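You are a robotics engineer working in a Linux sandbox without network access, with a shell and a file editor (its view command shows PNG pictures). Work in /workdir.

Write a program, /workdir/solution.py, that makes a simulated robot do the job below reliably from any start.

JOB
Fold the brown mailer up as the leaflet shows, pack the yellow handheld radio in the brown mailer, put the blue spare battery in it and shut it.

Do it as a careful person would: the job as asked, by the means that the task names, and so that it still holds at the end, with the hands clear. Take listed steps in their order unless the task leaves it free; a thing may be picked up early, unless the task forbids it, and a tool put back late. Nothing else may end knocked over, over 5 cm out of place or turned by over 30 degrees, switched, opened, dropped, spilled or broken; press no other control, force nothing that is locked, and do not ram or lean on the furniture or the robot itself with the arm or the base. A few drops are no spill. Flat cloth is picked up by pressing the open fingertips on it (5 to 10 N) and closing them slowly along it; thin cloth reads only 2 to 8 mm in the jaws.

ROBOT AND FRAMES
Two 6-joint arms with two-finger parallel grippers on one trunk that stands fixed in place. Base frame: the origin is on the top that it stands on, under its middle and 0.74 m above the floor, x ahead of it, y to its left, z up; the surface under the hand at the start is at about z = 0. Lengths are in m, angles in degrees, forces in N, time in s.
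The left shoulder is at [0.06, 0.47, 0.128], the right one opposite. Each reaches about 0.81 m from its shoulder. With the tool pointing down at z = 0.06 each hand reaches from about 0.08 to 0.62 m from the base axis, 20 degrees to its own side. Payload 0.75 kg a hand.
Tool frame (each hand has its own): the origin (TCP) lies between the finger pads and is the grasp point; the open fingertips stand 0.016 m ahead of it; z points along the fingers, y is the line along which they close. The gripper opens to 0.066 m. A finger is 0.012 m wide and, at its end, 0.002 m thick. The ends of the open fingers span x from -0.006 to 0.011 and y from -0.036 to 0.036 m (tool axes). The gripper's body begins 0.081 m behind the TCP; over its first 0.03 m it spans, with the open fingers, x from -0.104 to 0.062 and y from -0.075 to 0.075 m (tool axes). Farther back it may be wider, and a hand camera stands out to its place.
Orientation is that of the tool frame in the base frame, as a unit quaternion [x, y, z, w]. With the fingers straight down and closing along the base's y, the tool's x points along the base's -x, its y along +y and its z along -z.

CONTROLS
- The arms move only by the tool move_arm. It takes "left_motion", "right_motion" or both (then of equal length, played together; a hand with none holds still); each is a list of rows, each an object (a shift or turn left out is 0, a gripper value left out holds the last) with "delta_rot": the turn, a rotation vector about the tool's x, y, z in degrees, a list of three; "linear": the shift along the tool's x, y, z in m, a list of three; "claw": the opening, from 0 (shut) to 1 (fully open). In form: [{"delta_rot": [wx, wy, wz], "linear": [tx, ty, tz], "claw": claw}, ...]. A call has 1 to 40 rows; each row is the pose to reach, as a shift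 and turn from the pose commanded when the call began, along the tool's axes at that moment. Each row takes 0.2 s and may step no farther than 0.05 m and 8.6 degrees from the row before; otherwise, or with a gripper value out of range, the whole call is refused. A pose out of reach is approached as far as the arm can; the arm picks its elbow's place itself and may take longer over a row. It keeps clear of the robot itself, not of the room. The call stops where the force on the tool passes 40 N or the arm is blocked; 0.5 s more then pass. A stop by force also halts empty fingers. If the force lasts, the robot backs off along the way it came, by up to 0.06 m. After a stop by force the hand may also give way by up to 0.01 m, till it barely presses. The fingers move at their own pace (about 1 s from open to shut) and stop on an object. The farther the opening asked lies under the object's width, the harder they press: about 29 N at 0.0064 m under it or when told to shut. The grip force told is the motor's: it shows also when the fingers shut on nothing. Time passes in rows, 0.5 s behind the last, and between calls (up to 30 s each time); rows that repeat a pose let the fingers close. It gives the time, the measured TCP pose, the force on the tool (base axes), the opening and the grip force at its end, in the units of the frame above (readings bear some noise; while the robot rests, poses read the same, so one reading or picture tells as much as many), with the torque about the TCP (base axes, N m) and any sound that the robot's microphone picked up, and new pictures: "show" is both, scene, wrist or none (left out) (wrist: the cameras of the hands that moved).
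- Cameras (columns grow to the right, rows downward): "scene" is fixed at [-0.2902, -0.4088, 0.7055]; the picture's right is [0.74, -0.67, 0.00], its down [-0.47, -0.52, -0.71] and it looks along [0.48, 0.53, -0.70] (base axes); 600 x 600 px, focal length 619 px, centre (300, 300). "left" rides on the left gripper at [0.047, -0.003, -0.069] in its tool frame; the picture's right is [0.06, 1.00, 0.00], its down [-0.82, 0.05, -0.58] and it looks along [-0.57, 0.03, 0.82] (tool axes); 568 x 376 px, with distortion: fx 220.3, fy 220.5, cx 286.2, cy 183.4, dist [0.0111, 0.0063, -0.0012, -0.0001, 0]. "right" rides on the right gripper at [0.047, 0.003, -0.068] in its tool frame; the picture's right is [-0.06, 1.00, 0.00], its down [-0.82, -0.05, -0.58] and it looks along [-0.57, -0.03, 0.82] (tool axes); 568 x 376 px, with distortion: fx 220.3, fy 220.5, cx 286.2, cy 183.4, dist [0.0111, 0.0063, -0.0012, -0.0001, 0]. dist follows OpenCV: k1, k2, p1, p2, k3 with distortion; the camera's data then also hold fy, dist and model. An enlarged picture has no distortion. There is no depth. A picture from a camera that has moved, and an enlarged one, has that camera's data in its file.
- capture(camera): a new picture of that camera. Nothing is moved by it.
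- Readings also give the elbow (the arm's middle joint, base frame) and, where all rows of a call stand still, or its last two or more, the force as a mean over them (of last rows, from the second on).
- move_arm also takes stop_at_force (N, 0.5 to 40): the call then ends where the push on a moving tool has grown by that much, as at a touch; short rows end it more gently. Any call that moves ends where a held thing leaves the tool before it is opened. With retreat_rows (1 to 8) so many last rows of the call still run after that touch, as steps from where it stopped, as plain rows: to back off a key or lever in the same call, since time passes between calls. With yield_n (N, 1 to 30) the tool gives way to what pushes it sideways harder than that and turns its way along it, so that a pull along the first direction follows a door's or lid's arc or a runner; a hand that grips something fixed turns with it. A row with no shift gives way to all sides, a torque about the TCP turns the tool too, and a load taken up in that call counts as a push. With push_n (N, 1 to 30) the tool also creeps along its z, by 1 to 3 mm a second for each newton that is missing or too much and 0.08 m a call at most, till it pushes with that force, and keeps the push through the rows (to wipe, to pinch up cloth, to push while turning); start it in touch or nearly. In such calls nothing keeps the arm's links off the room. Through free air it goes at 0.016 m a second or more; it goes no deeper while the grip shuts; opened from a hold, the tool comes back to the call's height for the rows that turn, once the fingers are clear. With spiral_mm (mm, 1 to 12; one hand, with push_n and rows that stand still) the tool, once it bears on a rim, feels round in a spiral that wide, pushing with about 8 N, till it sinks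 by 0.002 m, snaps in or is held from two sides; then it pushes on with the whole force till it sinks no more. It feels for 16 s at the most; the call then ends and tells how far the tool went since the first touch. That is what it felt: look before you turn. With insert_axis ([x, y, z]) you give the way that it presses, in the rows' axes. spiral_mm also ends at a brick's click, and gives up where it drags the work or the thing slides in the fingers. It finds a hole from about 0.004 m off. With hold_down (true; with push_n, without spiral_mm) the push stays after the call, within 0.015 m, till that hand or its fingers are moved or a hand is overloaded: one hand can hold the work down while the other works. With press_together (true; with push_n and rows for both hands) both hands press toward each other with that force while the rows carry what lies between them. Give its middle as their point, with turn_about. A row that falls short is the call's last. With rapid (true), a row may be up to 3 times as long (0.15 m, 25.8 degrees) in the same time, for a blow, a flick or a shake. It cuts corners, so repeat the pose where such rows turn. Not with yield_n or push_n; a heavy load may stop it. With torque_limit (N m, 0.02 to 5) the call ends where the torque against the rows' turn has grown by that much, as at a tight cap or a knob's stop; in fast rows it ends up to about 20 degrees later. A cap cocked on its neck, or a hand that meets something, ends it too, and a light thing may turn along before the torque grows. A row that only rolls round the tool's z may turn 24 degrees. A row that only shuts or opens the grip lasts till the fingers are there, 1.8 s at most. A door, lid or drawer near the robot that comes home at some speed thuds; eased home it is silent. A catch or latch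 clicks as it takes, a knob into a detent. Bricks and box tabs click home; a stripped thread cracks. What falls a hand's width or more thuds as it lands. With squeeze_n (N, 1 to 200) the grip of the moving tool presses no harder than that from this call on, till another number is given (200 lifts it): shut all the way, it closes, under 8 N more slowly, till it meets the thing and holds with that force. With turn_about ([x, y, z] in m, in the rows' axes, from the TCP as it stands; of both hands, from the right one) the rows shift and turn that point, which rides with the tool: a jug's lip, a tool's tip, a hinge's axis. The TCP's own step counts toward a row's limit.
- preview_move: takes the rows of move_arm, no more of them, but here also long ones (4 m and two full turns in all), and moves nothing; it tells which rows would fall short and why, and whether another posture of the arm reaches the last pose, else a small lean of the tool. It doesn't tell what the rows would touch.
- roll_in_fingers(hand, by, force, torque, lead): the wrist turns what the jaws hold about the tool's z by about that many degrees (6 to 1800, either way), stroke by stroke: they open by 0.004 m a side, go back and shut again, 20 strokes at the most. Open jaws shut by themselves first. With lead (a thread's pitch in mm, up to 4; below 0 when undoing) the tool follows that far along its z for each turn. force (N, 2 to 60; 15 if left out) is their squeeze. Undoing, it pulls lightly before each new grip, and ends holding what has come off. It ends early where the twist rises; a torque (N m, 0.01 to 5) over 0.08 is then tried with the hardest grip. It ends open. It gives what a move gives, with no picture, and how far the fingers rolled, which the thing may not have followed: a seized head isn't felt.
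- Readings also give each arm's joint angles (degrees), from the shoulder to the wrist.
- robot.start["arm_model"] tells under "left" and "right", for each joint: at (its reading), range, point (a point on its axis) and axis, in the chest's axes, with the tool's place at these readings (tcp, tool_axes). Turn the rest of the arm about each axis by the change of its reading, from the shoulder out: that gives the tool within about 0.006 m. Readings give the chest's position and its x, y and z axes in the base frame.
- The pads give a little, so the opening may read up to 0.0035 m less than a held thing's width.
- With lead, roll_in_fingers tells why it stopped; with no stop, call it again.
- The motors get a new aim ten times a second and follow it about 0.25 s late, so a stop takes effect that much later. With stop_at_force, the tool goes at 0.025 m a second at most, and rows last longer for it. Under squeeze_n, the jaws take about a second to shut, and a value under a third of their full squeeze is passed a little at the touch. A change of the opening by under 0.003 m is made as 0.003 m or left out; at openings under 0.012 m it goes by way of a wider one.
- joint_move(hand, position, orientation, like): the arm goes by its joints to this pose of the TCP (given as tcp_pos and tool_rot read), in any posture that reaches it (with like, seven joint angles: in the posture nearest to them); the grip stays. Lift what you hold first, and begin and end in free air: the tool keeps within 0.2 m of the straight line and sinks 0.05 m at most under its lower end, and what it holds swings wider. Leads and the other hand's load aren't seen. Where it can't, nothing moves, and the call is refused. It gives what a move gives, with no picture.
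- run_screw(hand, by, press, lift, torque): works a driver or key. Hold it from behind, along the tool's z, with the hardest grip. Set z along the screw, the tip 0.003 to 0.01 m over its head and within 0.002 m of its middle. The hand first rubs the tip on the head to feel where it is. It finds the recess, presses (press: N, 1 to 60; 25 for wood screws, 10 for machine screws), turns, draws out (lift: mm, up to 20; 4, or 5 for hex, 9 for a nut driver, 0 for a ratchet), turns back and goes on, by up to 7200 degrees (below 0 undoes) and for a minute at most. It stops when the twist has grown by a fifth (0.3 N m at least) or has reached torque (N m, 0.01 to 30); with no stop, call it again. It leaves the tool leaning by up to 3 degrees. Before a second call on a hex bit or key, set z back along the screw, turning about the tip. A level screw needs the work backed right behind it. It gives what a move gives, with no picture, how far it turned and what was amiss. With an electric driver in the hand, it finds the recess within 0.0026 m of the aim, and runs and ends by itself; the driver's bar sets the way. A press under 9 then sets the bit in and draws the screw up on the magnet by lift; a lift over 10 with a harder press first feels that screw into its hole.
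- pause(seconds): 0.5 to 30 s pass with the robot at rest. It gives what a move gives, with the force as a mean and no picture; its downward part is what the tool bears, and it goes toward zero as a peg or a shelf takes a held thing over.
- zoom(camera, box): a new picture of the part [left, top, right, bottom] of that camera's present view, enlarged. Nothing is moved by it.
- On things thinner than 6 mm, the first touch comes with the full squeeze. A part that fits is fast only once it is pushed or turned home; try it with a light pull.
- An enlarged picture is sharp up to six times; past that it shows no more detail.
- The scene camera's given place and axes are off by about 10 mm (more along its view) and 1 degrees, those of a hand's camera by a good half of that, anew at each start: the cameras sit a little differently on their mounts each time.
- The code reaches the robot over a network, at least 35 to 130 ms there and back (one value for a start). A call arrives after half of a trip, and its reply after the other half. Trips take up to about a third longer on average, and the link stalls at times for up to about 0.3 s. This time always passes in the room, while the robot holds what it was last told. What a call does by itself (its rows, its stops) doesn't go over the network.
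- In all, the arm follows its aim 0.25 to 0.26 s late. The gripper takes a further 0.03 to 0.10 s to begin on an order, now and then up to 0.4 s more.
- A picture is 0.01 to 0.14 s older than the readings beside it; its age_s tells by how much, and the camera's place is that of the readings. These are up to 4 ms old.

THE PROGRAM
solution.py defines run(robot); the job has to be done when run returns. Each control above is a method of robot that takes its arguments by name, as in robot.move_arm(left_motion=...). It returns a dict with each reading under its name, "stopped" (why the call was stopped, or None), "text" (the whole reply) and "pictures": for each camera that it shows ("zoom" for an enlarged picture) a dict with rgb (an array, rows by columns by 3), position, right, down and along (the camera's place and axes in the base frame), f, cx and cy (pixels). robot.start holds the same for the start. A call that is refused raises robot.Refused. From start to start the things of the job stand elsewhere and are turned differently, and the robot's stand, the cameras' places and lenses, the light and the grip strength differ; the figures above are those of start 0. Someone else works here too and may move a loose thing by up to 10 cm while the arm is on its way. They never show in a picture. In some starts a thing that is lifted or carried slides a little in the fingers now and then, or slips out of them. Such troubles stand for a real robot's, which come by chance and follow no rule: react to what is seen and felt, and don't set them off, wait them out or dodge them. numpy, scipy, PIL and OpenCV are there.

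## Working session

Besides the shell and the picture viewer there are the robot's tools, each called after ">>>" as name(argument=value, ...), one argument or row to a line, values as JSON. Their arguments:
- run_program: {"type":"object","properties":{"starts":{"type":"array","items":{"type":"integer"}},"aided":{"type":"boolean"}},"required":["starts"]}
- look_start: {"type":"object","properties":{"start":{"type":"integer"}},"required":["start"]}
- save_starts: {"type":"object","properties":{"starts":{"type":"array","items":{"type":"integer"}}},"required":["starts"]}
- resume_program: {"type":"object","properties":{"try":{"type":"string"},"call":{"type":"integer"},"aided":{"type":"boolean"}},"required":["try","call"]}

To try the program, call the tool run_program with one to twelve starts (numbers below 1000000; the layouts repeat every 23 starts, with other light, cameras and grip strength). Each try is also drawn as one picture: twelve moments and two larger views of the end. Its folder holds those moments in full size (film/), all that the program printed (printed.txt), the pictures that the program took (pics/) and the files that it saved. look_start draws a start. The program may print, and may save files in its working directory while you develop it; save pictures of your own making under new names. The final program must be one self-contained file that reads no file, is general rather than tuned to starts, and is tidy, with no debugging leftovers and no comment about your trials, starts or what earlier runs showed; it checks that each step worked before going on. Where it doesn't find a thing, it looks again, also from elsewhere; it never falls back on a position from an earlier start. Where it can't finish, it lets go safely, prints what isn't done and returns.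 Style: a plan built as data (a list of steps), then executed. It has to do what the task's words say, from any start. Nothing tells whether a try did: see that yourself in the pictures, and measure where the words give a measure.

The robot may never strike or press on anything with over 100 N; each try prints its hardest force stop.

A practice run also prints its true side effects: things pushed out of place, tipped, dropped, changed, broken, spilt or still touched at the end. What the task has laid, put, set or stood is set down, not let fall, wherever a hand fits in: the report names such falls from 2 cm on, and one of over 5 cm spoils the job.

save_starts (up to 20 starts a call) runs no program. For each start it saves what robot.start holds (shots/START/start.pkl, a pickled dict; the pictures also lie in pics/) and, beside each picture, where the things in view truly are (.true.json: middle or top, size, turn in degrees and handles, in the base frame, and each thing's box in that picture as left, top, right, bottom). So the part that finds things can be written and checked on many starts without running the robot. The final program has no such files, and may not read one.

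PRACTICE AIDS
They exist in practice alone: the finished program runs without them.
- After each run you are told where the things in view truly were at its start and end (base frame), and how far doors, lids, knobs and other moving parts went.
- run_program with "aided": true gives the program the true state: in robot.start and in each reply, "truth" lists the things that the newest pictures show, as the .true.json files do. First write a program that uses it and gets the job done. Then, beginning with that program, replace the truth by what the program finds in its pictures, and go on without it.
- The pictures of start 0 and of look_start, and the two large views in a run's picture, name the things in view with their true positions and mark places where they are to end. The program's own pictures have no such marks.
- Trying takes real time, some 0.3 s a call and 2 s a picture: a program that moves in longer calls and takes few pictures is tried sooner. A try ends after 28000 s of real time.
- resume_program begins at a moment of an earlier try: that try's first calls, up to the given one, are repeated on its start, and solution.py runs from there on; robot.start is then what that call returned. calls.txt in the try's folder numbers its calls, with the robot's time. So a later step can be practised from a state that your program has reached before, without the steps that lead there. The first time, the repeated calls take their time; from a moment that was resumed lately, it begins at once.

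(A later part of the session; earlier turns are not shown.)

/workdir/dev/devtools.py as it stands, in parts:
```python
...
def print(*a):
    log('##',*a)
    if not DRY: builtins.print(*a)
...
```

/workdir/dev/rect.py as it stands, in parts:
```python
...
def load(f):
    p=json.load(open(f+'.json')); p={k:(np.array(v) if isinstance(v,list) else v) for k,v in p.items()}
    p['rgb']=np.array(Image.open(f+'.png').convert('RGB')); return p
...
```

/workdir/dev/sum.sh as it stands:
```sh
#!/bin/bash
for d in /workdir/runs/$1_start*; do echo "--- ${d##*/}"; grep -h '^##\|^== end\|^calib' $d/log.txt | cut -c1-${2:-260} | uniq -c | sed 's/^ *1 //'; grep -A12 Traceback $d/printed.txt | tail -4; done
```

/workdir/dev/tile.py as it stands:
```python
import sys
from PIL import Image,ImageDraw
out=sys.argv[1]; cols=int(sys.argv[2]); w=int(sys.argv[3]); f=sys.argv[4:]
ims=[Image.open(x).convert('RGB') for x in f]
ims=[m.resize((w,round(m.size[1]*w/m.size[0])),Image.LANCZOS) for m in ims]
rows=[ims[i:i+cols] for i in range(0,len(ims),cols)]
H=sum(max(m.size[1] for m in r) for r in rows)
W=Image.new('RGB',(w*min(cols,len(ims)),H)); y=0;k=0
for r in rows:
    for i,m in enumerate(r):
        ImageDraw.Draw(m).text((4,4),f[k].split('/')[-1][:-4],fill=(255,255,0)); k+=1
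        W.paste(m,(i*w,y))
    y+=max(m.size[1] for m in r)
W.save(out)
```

>>> run_program(
  starts=[102,46,47,49,50,53],
  aided=true,
)

```text
start 102: the program ran to its end; ended at 632 s after 416 calls; force stops 0; side effects: none; picture: runs/071_start102/film.png
truly, at the start (base frame, m): brown mailer middle [0.162, 0.124, 0.002], turned -78.0 degrees; yellow handheld radio middle [0.207, -0.222, 0.021], turned -86.0 degrees; brown mailer inside top [0.166, 0.124, 0.003], turned -78.0 degrees; blue spare battery middle [0.106, -0.221, 0.019], turned -93.0 degrees; brown mailer lid middle [0.33, 0.158, 0.002], turned to -0.0 degrees (shut 90.0, open 0.0); brown mailer right lid wing middle [0.351, 0.057, 0.002], turned to 0.0 degrees (shut 90.0, open 0.0); brown mailer back wall middle [0.247, 0.141, 0.002], turned to -0.0 degrees (shut 90.0, open 0.0); brown mailer tuck flap middle [0.41, 0.175, 0.002], turned to -0.0 degrees (shut 90.0, open 0.0); brown mailer right back ear middle [0.268, 0.032, 0.002], turned to 0.0 degrees (shut 90.0, open 0.0); brown mailer left lid wing middle [0.309, 0.26, 0.002], turned to 0.0 degrees (shut 90.0, open 0.0); mailer leaflet middle [0.548, 0.004, 0.133], turned -93.0 degrees; brown mailer left back ear middle [0.223, 0.25, 0.002], turned to 0.0 degrees (shut 90.0, open 0.0); brown mailer right outer wall middle [0.187, 0.003, 0.002], turned to -0.0 degrees (shut 90.0, open 0.0); brown mailer right wall top middle [0.195, -0.032, 0.002], turned to 0.0 degrees (shut 90.0, open 0.0); brown mailer right inner wall middle [0.202, -0.067, 0.002], turned to 0.0 degrees (shut 90.0, open 0.0); black job board middle [0.151, -0.22, 0.012], turned -89.0 degrees
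truly, at the end (base frame, m): brown mailer middle [0.191, 0.014, 0.002], turned -31.0 degrees; duster middle [0.352, 0.551, 0.018], its own corners [[0.282, 0.526, 0.001], [0.23, 0.578, 0.007], [0.5, 0.556, 0.001], [0.378, 0.436, 0.001]], 28% lying open; black job board middle [0.151, -0.22, 0.012], turned -89.0 degrees; brown mailer back wall middle [0.218, 0.06, 0.034], turned to 91.0 degrees (shut 90.0, open 0.0); brown mailer right wall top middle [0.266, -0.031, 0.067], turned to 86.6 degrees (shut 90.0, open 0.0); brown mailer left wall top middle [0.115, 0.059, 0.067], turned to 89.2 degrees (shut 90.0, open 0.0); brown mailer left lid wing middle [0.124, 0.055, 0.04], turned to 93.0 degrees (shut 90.0, open 0.0); brown mailer right outer wall middle [0.269, -0.032, 0.034], turned to 89.6 degrees (shut 90.0, open 0.0); brown mailer left outer wall middle [0.112, 0.06, 0.034], turned to 89.6 degrees (shut 90.0, open 0.0); brown mailer left inner wall middle [0.118, 0.057, 0.035], turned to 90.2 degrees (shut 90.0, open 0.0); brown mailer right inner wall middle [0.263, -0.029, 0.035], turned to 92.8 degrees (shut 90.0, open 0.0); brown mailer right lid wing middle [0.259, -0.025, 0.04], turned to 91.1 degrees (shut 90.0, open 0.0); brown mailer lid middle [0.191, 0.014, 0.064], turned to 91.5 degrees (shut 90.0, open 0.0); brown mailer front wall middle [0.163, -0.033, 0.034], turned to 89.4 degrees (shut 90.0, open 0.0); brown mailer tuck flap middle [0.165, -0.03, 0.033], turned to 88.1 degrees (shut 90.0, open 0.0)
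truly, parts that move: brown mailer lid turns from 90 (shut) to 0 (open) degrees: -0 at the start, -99.1 to 91.5 on the way, 91.5 at the end; brown mailer right lid wing turns from 90 (shut) to 0 (open) degrees: 0 at the start, 0 to 159.7 on the way, 91.1 at the end; brown mailer back wall turns from 90 (shut) to 0 (open) degrees: -0 at the start, -0 to 141.3 on the way, 91 at the end; brown mailer tuck flap turns from 90 (shut) to 0 (open) degrees: -0 at the start, -0 to 109.2 on the way, 88.1 at the end; brown mailer right back ear turns from 90 (shut) to 0 (open) degrees: 0 at the start, -10.5 to 146.1 on the way, 89.5 at the end; brown mailer left lid wing turns from 90 (shut) to 0 (open) degrees: 0 at the start, 0 to 163 on the way, 93 at the end; brown mailer left back ear turns from 90 (shut) to 0 (open) degrees: 0 at the start, -10.5 to 148.5 on the way, 89.5 at the end; brown mailer right outer wall turns from 90 (shut) to 0 (open) degrees: -0 at the start, -0 to 90.5 on the way, 89.6 at the end
Trouble with the step 'shut the mailer': it is not seen to have worked.
LEFT 0

start 46: the program ran to its end; ended at 599 s after 388 calls; force stops 0; side effects: none; picture: runs/071_start46/film.png
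truly, at the start (base frame, m): brown mailer middle [0.138, 0.144, 0.002], turned -122.0 degrees; yellow handheld radio middle [0.186, -0.242, 0.021], turned -90.0 degrees; brown mailer inside top [0.142, 0.142, 0.003], turned -122.0 degrees; blue spare battery middle [0.086, -0.233, 0.019], turned -97.0 degrees; brown mailer left lid wing middle [0.338, 0.14, 0.002], turned to 0.0 degrees (shut 90.0, open 0.0); brown mailer left back ear middle [0.27, 0.192, 0.002], turned to 0.0 degrees (shut 90.0, open 0.0); brown mailer tuck flap middle [0.351, 0.009, 0.002], turned to -0.0 degrees (shut 90.0, open 0.0); brown mailer lid middle [0.283, 0.052, 0.002], turned to -0.0 degrees (shut 90.0, open 0.0); brown mailer right lid wing middle [0.227, -0.035, 0.002], turned to 0.0 degrees (shut 90.0, open 0.0); brown mailer back wall middle [0.211, 0.098, 0.002], turned to -0.0 degrees (shut 90.0, open 0.0); brown mailer left outer wall middle [0.205, 0.248, 0.002], turned to -0.0 degrees (shut 90.0, open 0.0); mailer leaflet middle [0.554, 0.032, 0.133], turned -109.0 degrees; brown mailer left wall top middle [0.224, 0.279, 0.002], turned to 0.0 degrees (shut 90.0, open 0.0); black job board middle [0.131, -0.235, 0.012], turned -93.0 degrees; brown mailer left inner wall middle [0.243, 0.308, 0.002], turned to 0.0 degrees (shut 90.0, open 0.0); brown mailer right back ear middle [0.15, 0.005, 0.002], turned to 0.0 degrees (shut 90.0, open 0.0)
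truly, at the end (base frame, m): brown mailer middle [0.201, -0.001, 0.002], turned -21.0 degrees; duster middle [0.352, 0.551, 0.018], its own corners [[0.282, 0.526, 0.001], [0.23, 0.578, 0.007], [0.5, 0.556, 0.001], [0.378, 0.436, 0.001]], 28% lying open; black job board middle [0.131, -0.235, 0.012], turned -93.0 degrees; brown mailer back wall middle [0.22, 0.049, 0.034], turned to 91.0 degrees (shut 90.0, open 0.0); brown mailer right wall top middle [0.282, -0.033, 0.067], turned to 88.8 degrees (shut 90.0, open 0.0); brown mailer front wall middle [0.181, -0.052, 0.034], turned to 89.3 degrees (shut 90.0, open 0.0); brown mailer tuck flap middle [0.182, -0.049, 0.033], turned to 88.1 degrees (shut 90.0, open 0.0); brown mailer right outer wall middle [0.285, -0.034, 0.034], turned to 89.6 degrees (shut 90.0, open 0.0); brown mailer right inner wall middle [0.279, -0.032, 0.035], turned to 90.6 degrees (shut 90.0, open 0.0); brown mailer left wall top middle [0.119, 0.031, 0.067], turned to 88.4 degrees (shut 90.0, open 0.0); brown mailer lid middle [0.201, -0.001, 0.064], turned to 91.5 degrees (shut 90.0, open 0.0); brown mailer left lid wing middle [0.127, 0.029, 0.04], turned to 91.0 degrees (shut 90.0, open 0.0); brown mailer left inner wall middle [0.122, 0.029, 0.035], turned to 91.0 degrees (shut 90.0, open 0.0); brown mailer left outer wall middle [0.116, 0.032, 0.034], turned to 89.6 degrees (shut 90.0, open 0.0)
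truly, parts that move: brown mailer left lid wing turns from 90 (shut) to 0 (open) degrees: 0 at the start, 0 to 159.5 on the way, 91 at the end; brown mailer left back ear turns from 90 (shut) to 0 (open) degrees: 0 at the start, -6.7 to 147.8 on the way, 89.5 at the end; brown mailer tuck flap turns from 90 (shut) to 0 (open) degrees: -0 at the start, -0.3 to 120.3 on the way, 88.1 at the end; brown mailer lid turns from 90 (shut) to 0 (open) degrees: -0 at the start, -97.2 to 91.5 on the way, 91.5 at the end; brown mailer right lid wing turns from 90 (shut) to 0 (open) degrees: 0 at the start, 0 to 165.4 on the way, 94.5 at the end; brown mailer back wall turns from 90 (shut) to 0 (open) degrees: -0 at the start, -0.1 to 139.2 on the way, 91 at the end; brown mailer left outer wall turns from 90 (shut) to 0 (open) degrees: -0 at the start, -0 to 90.4 on the way, 89.6 at the end; brown mailer left wall top turns from 90 (shut) to 0 (open) degrees: 0 at the start, 0 to 98.5 on the way, 88.4 at the end
LEFT 0

start 47: the program ran to its end; ended at 625 s after 410 calls; force stops 0; side effects: none; picture: runs/071_start47/film.png
truly, at the start (base frame, m): brown mailer middle [0.117, 0.176, 0.002], turned -74.0 degrees; yellow handheld radio middle [0.237, -0.262, 0.021], turned -81.0 degrees; brown mailer inside top [0.12, 0.177, 0.003], turned -74.0 degrees; blue spare battery middle [0.136, -0.27, 0.019], turned -88.0 degrees; brown mailer right lid wing middle [0.31, 0.125, 0.002], turned to 0.0 degrees (shut 90.0, open 0.0); brown mailer tuck flap middle [0.359, 0.247, 0.002], turned to -0.0 degrees (shut 90.0, open 0.0); mailer leaflet middle [0.549, 0.048, 0.133], turned -103.0 degrees; brown mailer lid middle [0.281, 0.224, 0.002], turned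 to -0.0 degrees (shut 90.0, open 0.0); brown mailer right back ear middle [0.229, 0.093, 0.002], turned to 0.0 degrees (shut 90.0, open 0.0); brown mailer back wall middle [0.2, 0.2, 0.002], turned to -0.0 degrees (shut 90.0, open 0.0); brown mailer left lid wing middle [0.252, 0.323, 0.002], turned to 0.0 degrees (shut 90.0, open 0.0); black job board middle [0.181, -0.265, 0.012], turned -84.0 degrees; brown mailer right outer wall middle [0.151, 0.058, 0.002], turned to -0.0 degrees (shut 90.0, open 0.0); brown mailer left back ear middle [0.167, 0.307, 0.002], turned to 0.0 degrees (shut 90.0, open 0.0); brown mailer right wall top middle [0.161, 0.023, 0.002], turned to 0.0 degrees (shut 90.0, open 0.0); brown mailer right inner wall middle [0.171, -0.011, 0.002], turned to 0.0 degrees (shut 90.0, open 0.0)
truly, at the end (base frame, m): brown mailer middle [0.197, 0.002, 0.002], turned -21.0 degrees; black job board middle [0.181, -0.265, 0.012], turned -84.0 degrees; duster middle [0.352, 0.551, 0.018], its own corners [[0.282, 0.526, 0.001], [0.23, 0.578, 0.007], [0.5, 0.557, 0.001], [0.378, 0.436, 0.001]], 28% lying open; brown mailer right wall top middle [0.279, -0.03, 0.067], turned to 88.2 degrees (shut 90.0, open 0.0); brown mailer back wall middle [0.216, 0.052, 0.034], turned to 91.0 degrees (shut 90.0, open 0.0); brown mailer front wall middle [0.177, -0.049, 0.034], turned to 89.3 degrees (shut 90.0, open 0.0); brown mailer tuck flap middle [0.178, -0.046, 0.033], turned to 88.1 degrees (shut 90.0, open 0.0); brown mailer right outer wall middle [0.282, -0.031, 0.034], turned to 89.6 degrees (shut 90.0, open 0.0); brown mailer right inner wall middle [0.275, -0.029, 0.035], turned to 91.2 degrees (shut 90.0, open 0.0); brown mailer left wall top middle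 [0.115, 0.034, 0.067], turned to 88.6 degrees (shut 90.0, open 0.0); brown mailer lid middle [0.197, 0.002, 0.064], turned to 91.5 degrees (shut 90.0, open 0.0); brown mailer left lid wing middle [0.125, 0.031, 0.04], turned to 95.1 degrees (shut 90.0, open 0.0); brown mailer left inner wall middle [0.119, 0.032, 0.035], turned to 90.8 degrees (shut 90.0, open 0.0); brown mailer left outer wall middle [0.112, 0.035, 0.034], turned to 89.6 degrees (shut 90.0, open 0.0); mailer leaflet middle [0.557, 0.068, 0.133], turned -101.0 degrees
truly, parts that move: brown mailer right lid wing turns from 90 (shut) to 0 (open) degrees: 0 at the start, 0 to 160.3 on the way, 91.2 at the end; brown mailer tuck flap turns from 90 (shut) to 0 (open) degrees: -0 at the start, -0 to 112.9 on the way, 88.1 at the end; brown mailer lid turns from 90 (shut) to 0 (open) degrees: -0 at the start, -97.1 to 91.5 on the way, 91.5 at the end; brown mailer right back ear turns from 90 (shut) to 0 (open) degrees: 0 at the start, -7.5 to 146.6 on the way, 89.5 at the end; brown mailer back wall turns from 90 (shut) to 0 (open) degrees: -0 at the start, -0.1 to 139.9 on the way, 91 at the end; brown mailer left lid wing turns from 90 (shut) to 0 (open) degrees: 0 at the start, 0 to 166.6 on the way, 95.1 at the end; brown mailer right outer wall turns from 90 (shut) to 0 (open) degrees: -0 at the start, -0 to 90.4 on the way, 89.6 at the end; brown mailer left back ear turns from 90 (shut) to 0 (open) degrees: 0 at the start, -7.5 to 148 on the way, 89.5 at the end
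Trouble with the step 'put the spare battery in': the battery slipped out of the right hand.
LEFT 0

start 49: the program ran to its end; ended at 617 s after 383 calls; force stops 0; side effects: none; picture: runs/071_start49/film.png
truly, at the start (base frame, m): brown mailer middle [0.157, 0.154, 0.002], turned -70.0 degrees; yellow handheld radio middle [0.177, -0.247, 0.021], turned -83.0 degrees; brown mailer inside top [0.161, 0.156, 0.003], turned -70.0 degrees; blue spare battery middle [0.076, -0.25, 0.019], turned -90.0 degrees; brown mailer right lid wing middle [0.354, 0.116, 0.002], turned to 0.0 degrees (shut 90.0, open 0.0); brown mailer right back ear middle [0.275, 0.079, 0.002], turned to 0.0 degrees (shut 90.0, open 0.0); brown mailer lid middle [0.318, 0.213, 0.002], turned to -0.0 degrees (shut 90.0, open 0.0); brown mailer back wall middle [0.239, 0.184, 0.002], turned to -0.0 degrees (shut 90.0, open 0.0); mailer leaflet middle [0.549, 0.151, 0.133], turned -81.0 degrees; brown mailer tuck flap middle [0.395, 0.241, 0.002], turned to -0.0 degrees (shut 90.0, open 0.0); brown mailer right outer wall middle [0.2, 0.038, 0.002], turned to -0.0 degrees (shut 90.0, open 0.0); brown mailer right wall top middle [0.212, 0.005, 0.002], turned to 0.0 degrees (shut 90.0, open 0.0); brown mailer right inner wall middle [0.224, -0.028, 0.002], turned to 0.0 degrees (shut 90.0, open 0.0); brown mailer left lid wing middle [0.283, 0.31, 0.002], turned to 0.0 degrees (shut 90.0, open 0.0); brown mailer left back ear middle [0.199, 0.288, 0.002], turned to 0.0 degrees (shut 90.0, open 0.0); brown mailer right front ear middle [0.115, 0.021, 0.002], turned to -0.0 degrees (shut 90.0, open 0.0)
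truly, at the end (base frame, m): brown mailer middle [0.192, 0.0, 0.002], turned -20.0 degrees; duster middle [0.352, 0.551, 0.018], its own corners [[0.282, 0.526, 0.001], [0.23, 0.578, 0.007], [0.5, 0.557, 0.001], [0.378, 0.436, 0.001]], 28% lying open; black job board middle [0.121, -0.247, 0.012], turned -86.0 degrees; mailer leaflet middle [0.549, 0.151, 0.133], turned -81.0 degrees; brown mailer right wall top middle [0.274, -0.03, 0.067], turned to 88.6 degrees (shut 90.0, open 0.0); brown mailer back wall middle [0.21, 0.05, 0.034], turned to 91.0 degrees (shut 90.0, open 0.0); brown mailer front wall middle [0.173, -0.051, 0.034], turned to 89.3 degrees (shut 90.0, open 0.0); brown mailer right outer wall middle [0.277, -0.031, 0.034], turned to 89.6 degrees (shut 90.0, open 0.0); brown mailer right inner wall middle [0.27, -0.028, 0.035], turned to 90.8 degrees (shut 90.0, open 0.0); brown mailer lid middle [0.192, 0.001, 0.064], turned to 91.5 degrees (shut 90.0, open 0.0); brown mailer left outer wall middle [0.106, 0.032, 0.034], turned to 89.6 degrees (shut 90.0, open 0.0)
truly, parts that move: brown mailer right lid wing turns from 90 (shut) to 0 (open) degrees: 0 at the start, 0 to 164.6 on the way, 93.6 at the end; brown mailer right back ear turns from 90 (shut) to 0 (open) degrees: 0 at the start, -1.6 to 148.3 on the way, 89.5 at the end; brown mailer lid turns from 90 (shut) to 0 (open) degrees: -0 at the start, -95.9 to 91.5 on the way, 91.5 at the end; brown mailer back wall turns from 90 (shut) to 0 (open) degrees: -0 at the start, -0 to 138.9 on the way, 91 at the end; brown mailer tuck flap turns from 90 (shut) to 0 (open) degrees: -0 at the start, -0 to 112.3 on the way, 88.1 at the end; brown mailer right outer wall turns from 90 (shut) to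 0 (open) degrees: -0 at the start, -0 to 90.4 on the way, 89.6 at the end; brown mailer right wall top turns from 90 (shut) to 0 (open) degrees: 0 at the start, 0 to 99.1 on the way, 88.6 at the end; brown mailer right inner wall turns from 90 (shut) to 0 (open) degrees: 0 at the start, 0 to 110.3 on the way, 90.8 at the end
LEFT 0

start 50: the program ran to its end; ended at 643 s after 388 calls; force stops 0; side effects: none; picture: runs/071_start50/film.png
truly, at the start (base frame, m): brown mailer middle [0.111, 0.15, 0.002], turned -95.0 degrees; yellow handheld radio middle [0.191, -0.265, 0.021], turned -79.0 degrees; brown mailer inside top [0.115, 0.15, 0.003], turned -95.0 degrees; blue spare battery middle [0.091, -0.275, 0.019], turned -86.0 degrees; brown mailer tuck flap middle [0.363, 0.13, 0.002], turned to -0.0 degrees (shut 90.0, open 0.0); brown mailer right lid wing middle [0.274, 0.033, 0.002], turned to 0.0 degrees (shut 90.0, open 0.0); brown mailer lid middle [0.282, 0.136, 0.002], turned to -0.0 degrees (shut 90.0, open 0.0); mailer leaflet middle [0.527, 0.134, 0.133], turned -82.0 degrees; brown mailer right back ear middle [0.187, 0.032, 0.002], turned to 0.0 degrees (shut 90.0, open 0.0); brown mailer back wall middle [0.198, 0.143, 0.002], turned to -0.0 degrees (shut 90.0, open 0.0); brown mailer left lid wing middle [0.29, 0.239, 0.002], turned to 0.0 degrees (shut 90.0, open 0.0); brown mailer left back ear middle [0.205, 0.254, 0.002], turned to 0.0 degrees (shut 90.0, open 0.0); brown mailer right outer wall middle [0.101, 0.027, 0.002], turned to -0.0 degrees (shut 90.0, open 0.0); brown mailer right wall top middle [0.098, -0.009, 0.002], turned to 0.0 degrees (shut 90.0, open 0.0); black job board middle [0.136, -0.269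, 0.012], turned -82.0 degrees; brown mailer right inner wall middle [0.095, -0.044, 0.002], turned to 0.0 degrees (shut 90.0, open 0.0)
truly, at the end (base frame, m): brown mailer middle [0.194, 0.001, 0.002], turned -21.0 degrees; black job board middle [0.136, -0.269, 0.012], turned -82.0 degrees; brown mailer right front ear middle [0.265, -0.058, 0.033], turned to 89.5 degrees (shut 90.0, open 0.0); brown mailer right wall top middle [0.276, -0.03, 0.067], turned to 87.8 degrees (shut 90.0, open 0.0); brown mailer back wall middle [0.213, 0.051, 0.034], turned to 91.0 degrees (shut 90.0, open 0.0); mailer leaflet middle [0.527, 0.134, 0.133], turned -82.0 degrees; brown mailer front wall middle [0.175, -0.05, 0.034], turned to 89.3 degrees (shut 90.0, open 0.0); brown mailer right outer wall middle [0.279, -0.031, 0.034], turned to 89.6 degrees (shut 90.0, open 0.0); brown mailer right inner wall middle [0.272, -0.028, 0.035], turned to 91.6 degrees (shut 90.0, open 0.0); brown mailer left wall top middle [0.112, 0.032, 0.067], turned to 89.8 degrees (shut 90.0, open 0.0); brown mailer lid middle [0.194, 0.001, 0.064], turned to 91.5 degrees (shut 90.0, open 0.0); brown mailer left outer wall middle [0.109, 0.033, 0.034], turned to 89.6 degrees (shut 90.0, open 0.0)
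truly, parts that move: brown mailer tuck flap turns from 90 (shut) to 0 (open) degrees: -0 at the start, -1.1 to 113.1 on the way, 88.1 at the end; brown mailer right lid wing turns from 90 (shut) to 0 (open) degrees: 0 at the start, 0 to 160.6 on the way, 91.9 at the end; brown mailer lid turns from 90 (shut) to 0 (open) degrees: -0 at the start, -97 to 91.5 on the way, 91.5 at the end; brown mailer right back ear turns from 90 (shut) to 0 (open) degrees: 0 at the start, -7.7 to 146.3 on the way, 89.5 at the end; brown mailer back wall turns from 90 (shut) to 0 (open) degrees: -0 at the start, -0.1 to 140 on the way, 91 at the end; brown mailer left lid wing turns from 90 (shut) to 0 (open) degrees: 0 at the start, 0 to 164.4 on the way, 94.2 at the end; brown mailer left back ear turns from 90 (shut) to 0 (open) degrees: 0 at the start, -7.7 to 146.6 on the way, 89.5 at the end; brown mailer right outer wall turns from 90 (shut) to 0 (open) degrees: -0 at the start, -0 to 90.4 on the way, 89.6 at the end
LEFT 0

start 53: the program ran to its end; ended at 627 s after 389 calls; force stops 0; side effects: none; picture: runs/071_start53/film.png
truly, at the start (base frame, m): brown mailer middle [0.153, 0.131, 0.002], turned -57.0 degrees; yellow handheld radio middle [0.204, -0.23, 0.021], turned -74.0 degrees; brown mailer inside top [0.156, 0.133, 0.003], turned -57.0 degrees; blue spare battery middle [0.105, -0.25, 0.019], turned -81.0 degrees; brown mailer right lid wing middle [0.353, 0.135, 0.002], turned to 0.0 degrees (shut 90.0, open 0.0); brown mailer right inner wall middle [0.257, -0.034, 0.002], turned to 0.0 degrees (shut 90.0, open 0.0); brown mailer tuck flap middle [0.366, 0.266, 0.002], turned to -0.0 degrees (shut 90.0, open 0.0); brown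 mailer lid middle [0.297, 0.223, 0.002], turned to -0.0 degrees (shut 90.0, open 0.0); brown mailer right wall top middle [0.239, -0.004, 0.002], turned to 0.0 degrees (shut 90.0, open 0.0); brown mailer right back ear middle [0.284, 0.082, 0.002], turned to 0.0 degrees (shut 90.0, open 0.0); mailer leaflet middle [0.558, 0.029, 0.133], turned -99.0 degrees; brown mailer right outer wall middle [0.219, 0.026, 0.002], turned to -0.0 degrees (shut 90.0, open 0.0); black job board middle [0.149, -0.24, 0.012], turned -77.0 degrees; brown mailer back wall middle [0.226, 0.177, 0.002], turned to -0.0 degrees (shut 90.0, open 0.0); brown mailer right front ear middle [0.141, -0.009, 0.002], turned to -0.0 degrees (shut 90.0, open 0.0); brown mailer left lid wing middle [0.242, 0.31, 0.002], turned to 0.0 degrees (shut 90.0, open 0.0)
truly, at the end (base frame, m): brown mailer middle [0.201, 0.001, 0.002], turned -22.0 degrees; duster middle [0.352, 0.551, 0.018], its own corners [[0.282, 0.526, 0.001], [0.23, 0.578, 0.007], [0.5, 0.557, 0.001], [0.378, 0.436, 0.001]], 28% lying open; black job board middle [0.149, -0.24, 0.012], turned -77.0 degrees; brown mailer right front ear middle [0.271, -0.059, 0.033], turned to 89.5 degrees (shut 90.0, open 0.0); brown mailer back wall middle [0.22, 0.051, 0.034], turned to 91.0 degrees (shut 90.0, open 0.0); brown mailer right wall top middle [0.282, -0.031, 0.067], turned to 86.8 degrees (shut 90.0, open 0.0); brown mailer front wall middle [0.181, -0.049, 0.034], turned to 89.3 degrees (shut 90.0, open 0.0); brown mailer right outer wall middle [0.285, -0.032, 0.034], turned to 89.6 degrees (shut 90.0, open 0.0); brown mailer right inner wall middle [0.279, -0.029, 0.035], turned to 92.6 degrees (shut 90.0, open 0.0); brown mailer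 left wall top middle [0.119, 0.034, 0.067], turned to 89.6 degrees (shut 90.0, open 0.0); brown mailer lid middle [0.201, 0.002, 0.064], turned to 91.5 degrees (shut 90.0, open 0.0); brown mailer left lid wing middle [0.129, 0.031, 0.04], turned to 94.5 degrees (shut 90.0, open 0.0); brown mailer left inner wall middle [0.123, 0.032, 0.035], turned to 89.8 degrees (shut 90.0, open 0.0); brown mailer left outer wall middle [0.116, 0.035, 0.034], turned to 89.6 degrees (shut 90.0, open 0.0)
truly, parts that move: brown mailer right lid wing turns from 90 (shut) to 0 (open) degrees: 0 at the start, 0 to 163.7 on the way, 93.4 at the end; brown mailer right inner wall turns from 90 (shut) to 0 (open) degrees: 0 at the start, 0 to 109.4 on the way, 92.6 at the end; brown mailer tuck flap turns from 90 (shut) to 0 (open) degrees: -0 at the start, -0 to 107.1 on the way, 88.1 at the end; brown mailer lid turns from 90 (shut) to 0 (open) degrees: -0 at the start, -97.9 to 91.5 on the way, 91.5 at the end; brown mailer right wall top turns from 90 (shut) to 0 (open) degrees: 0 at the start, 0 to 98.7 on the way, 86.8 at the end; brown mailer right back ear turns from 90 (shut) to 0 (open) degrees: 0 at the start, -8.4 to 148.3 on the way, 89.5 at the end; brown mailer right outer wall turns from 90 (shut) to 0 (open) degrees: -0 at the start, -0 to 90.4 on the way, 89.6 at the end; brown mailer back wall turns from 90 (shut) to 0 (open) degrees: -0 at the start, -0 to 140.3 on the way, 91 at the end
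LEFT 0
```

```bash
cd /workdir && dev/sum.sh 071
```

```text
--- 071_start102
calib [163. 125.  12.] 504:517/342:395/298:405/224:303/204:281/275:383/244:380/384:427/283:409/235:304/150:236/309:385/244:364 [1.5, 0.4, -0.5, -3.6, 0.2, -0.3] [-0.5, -0.5, 0.1, 2.7, -0.8, -5.2]
## Trouble with the step 'shut the mailer': it is not seen to have worked.
== end call 409 t 622.5 back=91 bat[178,2,34,-21,0] mai[191,14,2,59,0] front=89 Lbe=90 Lfe=90 Linner=90 Lwing=93 Louter=90 Ltop=89 lid=92 Rbe=90 Rfe=90 Rinner=93 Rwing=91 Router=90 Rtop=87 tuck=88 rad[194,-6,14,-21,0]
## LEFT 0
--- 071_start46
calib [136. 145. -32.] 437:517/299:358/297:381/213:255/142:219/256:348/231:319/303:371/236:329/232:283/203:269/186:316/248:348 [-0.3, -0.1, -0.1, -0.3, 1.1, -0.5] [0.8, 0.2, -0.4, -1.6, 0.7, -2.6]
== end call 381 t 589.3 back=91 bat[191,5,34,-20,0] mai[201,-1,2,69,0] front=89 Lbe=90 Lfe=90 Linner=91 Lwing=91 Louter=90 Ltop=88 lid=92 Rbe=90 Rfe=90 Rinner=91 Rwing=94 Router=90 Rtop=89 tuck=88 rad[205,-2,14,-20,0]
## LEFT 0
--- 071_start47
calib [116. 176.  16.] 372:517/319:374/282:377/228:266/178:258/206:363/253:341/304:387/291:383/212:267/140:225/260:363/257:334 [1.3, -0.3, 0.2, -1.3, -0.6, 0.0] [-1.0, -0.1, -0.1, 1.7, 1.5, -2.0]
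## Trouble with the step 'put the spare battery in': the battery slipped out of the right hand.
== end call 403 t 615.3 back=91 bat[181,6,34,-22,0] mai[197,2,2,69,0] front=89 Lbe=90 Lfe=90 Linner=91 Lwing=95 Louter=90 Ltop=89 lid=92 Rbe=90 Rfe=90 Rinner=91 Rwing=91 Router=90 Rtop=88 tuck=88 rad[197,0,14,-21,0]
## LEFT 0
--- 071_start49
calib [157. 153.  20.] 293:517/304:406/283:380/184:275/183:258/233:360/196:344/297:389/277:406/214:275/136:228/285:385/230:355 [-1.7, -0.6, 0.6, 4.3, 0.1, -0.5] [0.4, -0.0, -0.0, -1.2, 0.0, -2.6]
== end call 376 t 607.0 back=91 bat[175,7,34,-21,0] mai[192,0,2,70,0] front=89 Lbe=90 Lfe=90 Linner=90 Lwing=92 Louter=90 Ltop=89 lid=92 Rbe=90 Rfe=90 Rinner=91 Rwing=94 Router=90 Rtop=89 tuck=88 rad[192,-1,14,-20,0]
## LEFT 0
--- 071_start50
calib [113. 147.  -5.] 396:517/320:350/252:384/184:268/122:228/251:365/170:335/326:372/277:376/197:265/161:242/244:358/234:316 [1.6, 0.5, -0.6, -1.7, -1.7, 1.1] [-0.3, 0.1, 0.3, -0.9, 0.6, 2.7]
== end call 381 t 633.0 back=91 bat[176,8,34,-21,0] mai[194,1,2,69,0] front=89 Lbe=90 Lfe=90 Linner=90 Lwing=94 Louter=90 Ltop=90 lid=92 Rbe=90 Rfe=90 Rinner=92 Rwing=92 Router=90 Rtop=88 tuck=88 rad[192,0,14,-20,0]
## LEFT 0
--- 071_start53
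calib [145. 130.  33.] 407:517/304:381/249:344/230:277/170:237/177:323/260:346/332:409/320:405/227:279/129:221/294:386/253:336 [0.4, -0.0, -0.3, -0.2, 3.0, -5.9] [-1.0, -0.6, 0.6, 3.2, 2.0, 0.4]
== end call 382 t 617.0 back=91 bat[186,8,34,-22,0] mai[201,1,2,68,0] front=89 Lbe=90 Lfe=90 Linner=90 Lwing=94 Louter=90 Ltop=90 lid=92 Rbe=90 Rfe=90 Rinner=93 Rwing=93 Router=90 Rtop=87 tuck=88 rad[201,2,14,-21,0]
## LEFT 0
```

```bash
cd /workdir && cat > dev/others.py <<'E'
import pickle,sys,glob,numpy as np
for d in sorted(sum((glob.glob(f'/workdir/runs/{a}*') for a in sys.argv[1:]),[])):
    try: L=pickle.load(open(d+'/looks.pkl','rb'))
    except Exception as e: continue
    last={}
    for l in L:
        for k,t in l['truth'].items():
            if k in('mailer leaflet','black job board','duster') or 'now' not in t and 'mailer' not in k and 'inside' not in k and k not in('yellow handheld radio','blue spare battery'):
                v=np.array([*(1e3*np.array(t['centre'])),t.get('yaw',0)])
                if k in last and np.abs(v-last[k][0]).max()>2.5: print(d.split('/')[-1],k,'calls',last[k][1],'->',t['n'],last[k][0].round(),v.round(),l['who'])
                last[k]=(v,t['n'])
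E
python3 dev/others.py 06 07; awk '/^== 22/{f=1} f' runs/071_start102/log.txt | cut -c1-220
```

```text
060_start23 mailer leaflet calls 26 -> 374 [ 554.   32.  133. -109.] [ 566.   25.  133. -105.] run<_run_code
071_start46 mailer leaflet calls 26 -> 381 [ 554.   32.  133. -109.] [ 572.   23.  133. -104.] run<_run_code
071_start47 mailer leaflet calls 27 -> 403 [ 549.   48.  133. -103.] [ 557.   68.  133. -101.] run<_run_code
== 22 shut the mailer call 375 t 575 > 
376 shut_lid~ l[87,2,64]e[-2,2,0]F[0,-1,2]w0 > 
377 shut_lid~ r[11,1,223]e[-1,1,2]F[-8,0,-4]w45 > 
378 shut_lid l[56,0,47]e[-1,0,-1]F[2,4,1]w0 r[17,0,197]e[0,0,0]F[8,1,2]w45 > 
379 shut_lid r[-46,-1,72]e[-1,-1,-3]F[-2,0,4]w45 l[56,0,47]e[-1,0,-1]F[5,1,-1]w0 > lid=70 tuck=109
380 shut_lid r[-11,0,67]e[-3,0,-2]F[-6,0,18]w65 l[54,1,48]e[-3,1,0]F[1,1,1]w0 > back=91 bat[178,2,34,-21,0] mai[193,-5,2,69,0] lid=92 tuck=88 rad[194,-6,14,-21,0]
381 leave<shut_lid l[94,0,93]e[0,0,-2]F[-2,-4,-1]w0 r[-8,-1,127]e[0,-1,-1]F[0,0,-2]w66 > 
382 retire<shut_lid~ l[148,39,170]e[2,0,0]F[1,0,-2]w66 r[-137,-63,172]e[-1,2,2]F[4,-1,2]w66 > 
385 LOOK run<_run_code [196.   2.  70.]->[195.  -4.  69.] lid=81 tuck=90 131:235/167:241/95:251 OUTLINE+730 > 
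## Trouble with the step 'shut the mailer': it is not seen to have worked.
388 withdraw<recover l[166,44,238]e[-1,-3,-1]F[0,0,-2]w66 > 
389 withdraw<recover r[-144,-69,239]e[0,0,0]F[1,1,-2]w66 > 
390 withdraw<recover~ l[169,47,224]e[0,0,0]F[3,2,-3]w66 > 
391 withdraw<recover~ r[-148,-70,223]e[-1,0,-1]F[-3,0,-3]w66 > 
392 recover~ l[89,39,234]e[0,0,-1]F[-3,-4,2]w66 r[-93,-30,233]e[0,-1,-2]F[5,-1,1]w66 > 
395 LOOK recover [195.  -4.  69.]->[194.  -4.  69.] lid=86 91:114/160:172/120:251 > 
396 retire<recover~ l[147,38,169]e[1,-1,-1]F[-3,-3,1]w66 r[-134,-70,171]e[1,-1,1]F[3,0,1]w66 > 
399 LOOK run<_run_code [194.  -4.  69.]->[194.  -4.  69.] lid=80 tuck=90 131:233/159:223/101:251 OUTLINE+713 > 
400 shut_lid~ l[90,0,63]e[1,0,0]F[0,0,2]w0 > 
401 shut_lid~ r[-72,0,77]e[-1,0,1]F[-5,-1,0]w45 > 
402 shut_lid l[58,-1,47]e[1,-1,-1]F[4,4,1]w0 r[-66,1,57]e[1,1,5]F[-3,1,11]w45 > mai[194,-3,2,69,0]
403 shut_lid r[-48,-1,52]e[-4,-1,2]F[-9,-1,6]w46 l[61,-5,47]e[4,-5,-1]F[12,1,2]w0 > mai[198,-1,2,66,0]
404 shut_lid r[-13,1,67]e[-5,1,-2]F[-10,0,19]w65 l[54,1,47]e[-3,1,-1]F[2,3,1]w0 > mai[190,-5,2,66,0]
405 leave<shut_lid l[97,-2,95]e[3,-2,0]F[-1,-3,-2]w0 r[-9,-1,131]e[0,-1,2]F[-1,-1,-3]w66 > mai[191,14,2,59,0]
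406 retire<shut_lid~ l[147,36,170]e[1,-2,0]F[-1,-1,-2]w66 r[-134,-66,170]e[1,1,0]F[5,0,0]w66 > 
409 LOOK run<_run_code [194.  -4.  69.]->[190.  16.  60.] lid=88 tuck=90 150:219/122:183/141:295 > 
== end call 409 t 622.5 back=91 bat[178,2,34,-21,0] mai[191,14,2,59,0] front=89 Lbe=90 Lfe=90 Linner=90 Lwing=93 Louter=90 Ltop=89 lid=92 Rbe=90 Rfe=90 Rinner=93 Rwing=91 Router=90 Rtop=87 tuck=88 rad[194,-6,14,-21,0]
412 withdraw<finish l[136,53,239]e[-1,0,1]F[0,0,-2]w66 > 
413 withdraw<finish r[-149,-106,239]e[0,2,1]F[0,1,-2]w66 > 
414 withdraw<finish~ l[138,54,224]e[0,-1,0]F[2,3,-3]w66 > 
415 withdraw<finish~ r[-151,-109,225]e[0,1,1]F[-3,0,-2]w66 > 
416 finish~ l[353,115,203]e[-2,1,-1]F[-1,-3,1]w66 r[-299,-272,205]e[3,-4,1]F[3,-1,2]w66 > 
## LEFT 0
```

```bash
cd /workdir && cat > dev/leaf.py <<'E'
import sys,glob,cv2,numpy as np,json
for d in sorted(sum((glob.glob(f'/workdir/runs/{a}*') for a in sys.argv[1:]),[])):
    fs=sorted(glob.glob(d+'/pics/*_scene.png'))
    if len(fs)<3: continue
    g=lambda f:cv2.imread(f,0)
    ref=g(fs[1] if '000_' in fs[0] else fs[0]); m=np.zeros_like(ref); m[:,400:]=255; m[cv2.blur(ref,(15,15))<110]=0
    p=cv2.goodFeaturesToTrack(ref,80,0.02,6,mask=m); o=[]; last=0
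    if p is None: print(d,'none'); continue
    for f in fs[1:]:
        im=g(f); q,st,err=cv2.calcOpticalFlowPyrLK(ref,im,p,None,winSize=(25,25),maxLevel=3)
        ok=(st.ravel()>0)&(err.ravel()<12)
        if ok.sum()<8: continue
        s=np.median(np.linalg.norm((q-p)[ok,0],axis=1))
        if abs(s-last)>0.8: o.append(f"{prev}->{f.split('/')[-1][:3]}:{s:.1f}px"); last=s
        prev=f.split('/')[-1][:3]
    print(d.split('/')[-1],*o)
E
python3 dev/leaf.py 060 061 064 069 071
```

```text
060_start12
060_start13 136->155:3.0px
060_start15
060_start16
060_start17 003->048:7.2px 048->059:97.2px 059->071:84.1px 071->075:4.3px 075->092:51.9px 092->102:81.3px 102->111:85.0px 111->116:42.8px 116->130:69.9px 130->138:4.3px 138->149:35.5px 149->153:42.2px 153->160:40.6px 160->164:64.5px 164->174:65.5px 174->180:25.2px 180->186:34.1px 186->192:28.2px 192->195:156.3px 195->205:130.0px 205->211:19.5px 211->225:44.4px 225->229:103.5px 229->238:65.0px 238->255:24.6px 255->264:23.4px 264->268:26.6px 268->275:43.4px 275->285:0.2px 285->291:34.5px 291->303:45.3px 303->312:46.3px 312->316:51.6px 316->324:136.5px 324->334:37.0px 334->337:110.6px 337->347:129.8px 347->350:129.0px 350->360:67.1px 360->367:34.8px 367->410:69.4px
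060_start19
060_start20
060_start22
060_start23 297->305:3.0px 305->315:1.9px 331->341:4.9px 341->348:3.1px 348->393:5.0px
060_start4
060_start5
060_start6
061_start1
061_start10
061_start13
061_start15
061_start2
061_start20
061_start22
061_start5
061_start6
061_start7
061_start8
061_start9
064_start13
064_start15
064_start2
064_start5
064_start6
064_start8
069_start101
069_start102
071_start102
071_start46 304->312:6.3px 312->322:5.2px 338->348:7.3px
071_start47 310->320:9.1px
071_start49
071_start50
071_start53
```

```bash
cd /workdir && ls runs/071_start46/pics | grep -n scene.png | sed -n '26,40p' | tr '\n' ' '; grep -n '^==' runs/071_start46/log.txt | cut -c1-70; P=runs/071_start46/pics; python3 dev/tile.py tmp/t.png 3 520 $P/304_scene.png $P/312_scene.png $P/322_scene.png $P/338_scene.png $P/348_scene.png runs/071_start47/pics/320_scene.png
```

```text
148:253_scene.png 154:257_scene.png 158:264_scene.png 162:274_scene.png 166:279_scene.png 172:292_scene.png 178:300_scene.png 184:304_scene.png 188:312_scene.png 192:322_scene.png 196:325_scene.png 200:335_scene.png 204:338_scene.png 208:348_scene.png 214:355_scene.png 1:== 0 find the blank call 0 t 0 > 
17:== 1 lay the blank ready call 29 t 49 > 
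24:== 2 raise the front wall call 37 t 59 > 
43:== 3 lift the lid call 59 t 98 > 
63:== 4 raise the back wall call 84 t 129 > 
92:== 5 fold the right front ear in call 118 t 181 > back=73 bat[86,-2
101:== 6 fold the right back ear in call 129 t 199 > 
112:== 7 fold the left front ear in call 142 t 225 > 
127:== 8 fold the left back ear in call 161 t 254 > 
137:== 9 lift the right side call 173 t 279 > back=70 bat[86,-233,19,-
153:== 10 roll the right side over call 193 t 306 > 
173:== 11 lock the right side call 216 t 344 > 
179:== 12 lift the left side call 225 t 353 > 
195:== 13 roll the left side over call 246 t 381 > 
211:== 14 lock the left side call 263 t 410 > 
217:== 15 fold the left wing in call 271 t 418 > back=89 bat[86,-233,1
235:== 16 fold the right wing in call 293 t 453 > 
246:== 17 fold the tuck flap call 306 t 476 > 
258:== 18 turn the box for packing call 319 t 497 > 
264:== 19 pack the radio call 326 t 508 > back=89 bat[86,-233,19,-97,0
284:== 20 put the spare battery in call 346 t 536 > 
304:== 21 bring the lid over call 364 t 560 > 
310:== 22 shut the mailer call 371 t 571 > 
319:== end call 381 t 589.3 back=91 bat[191,5,34,-20,0] mai[201,-1,2,6
```

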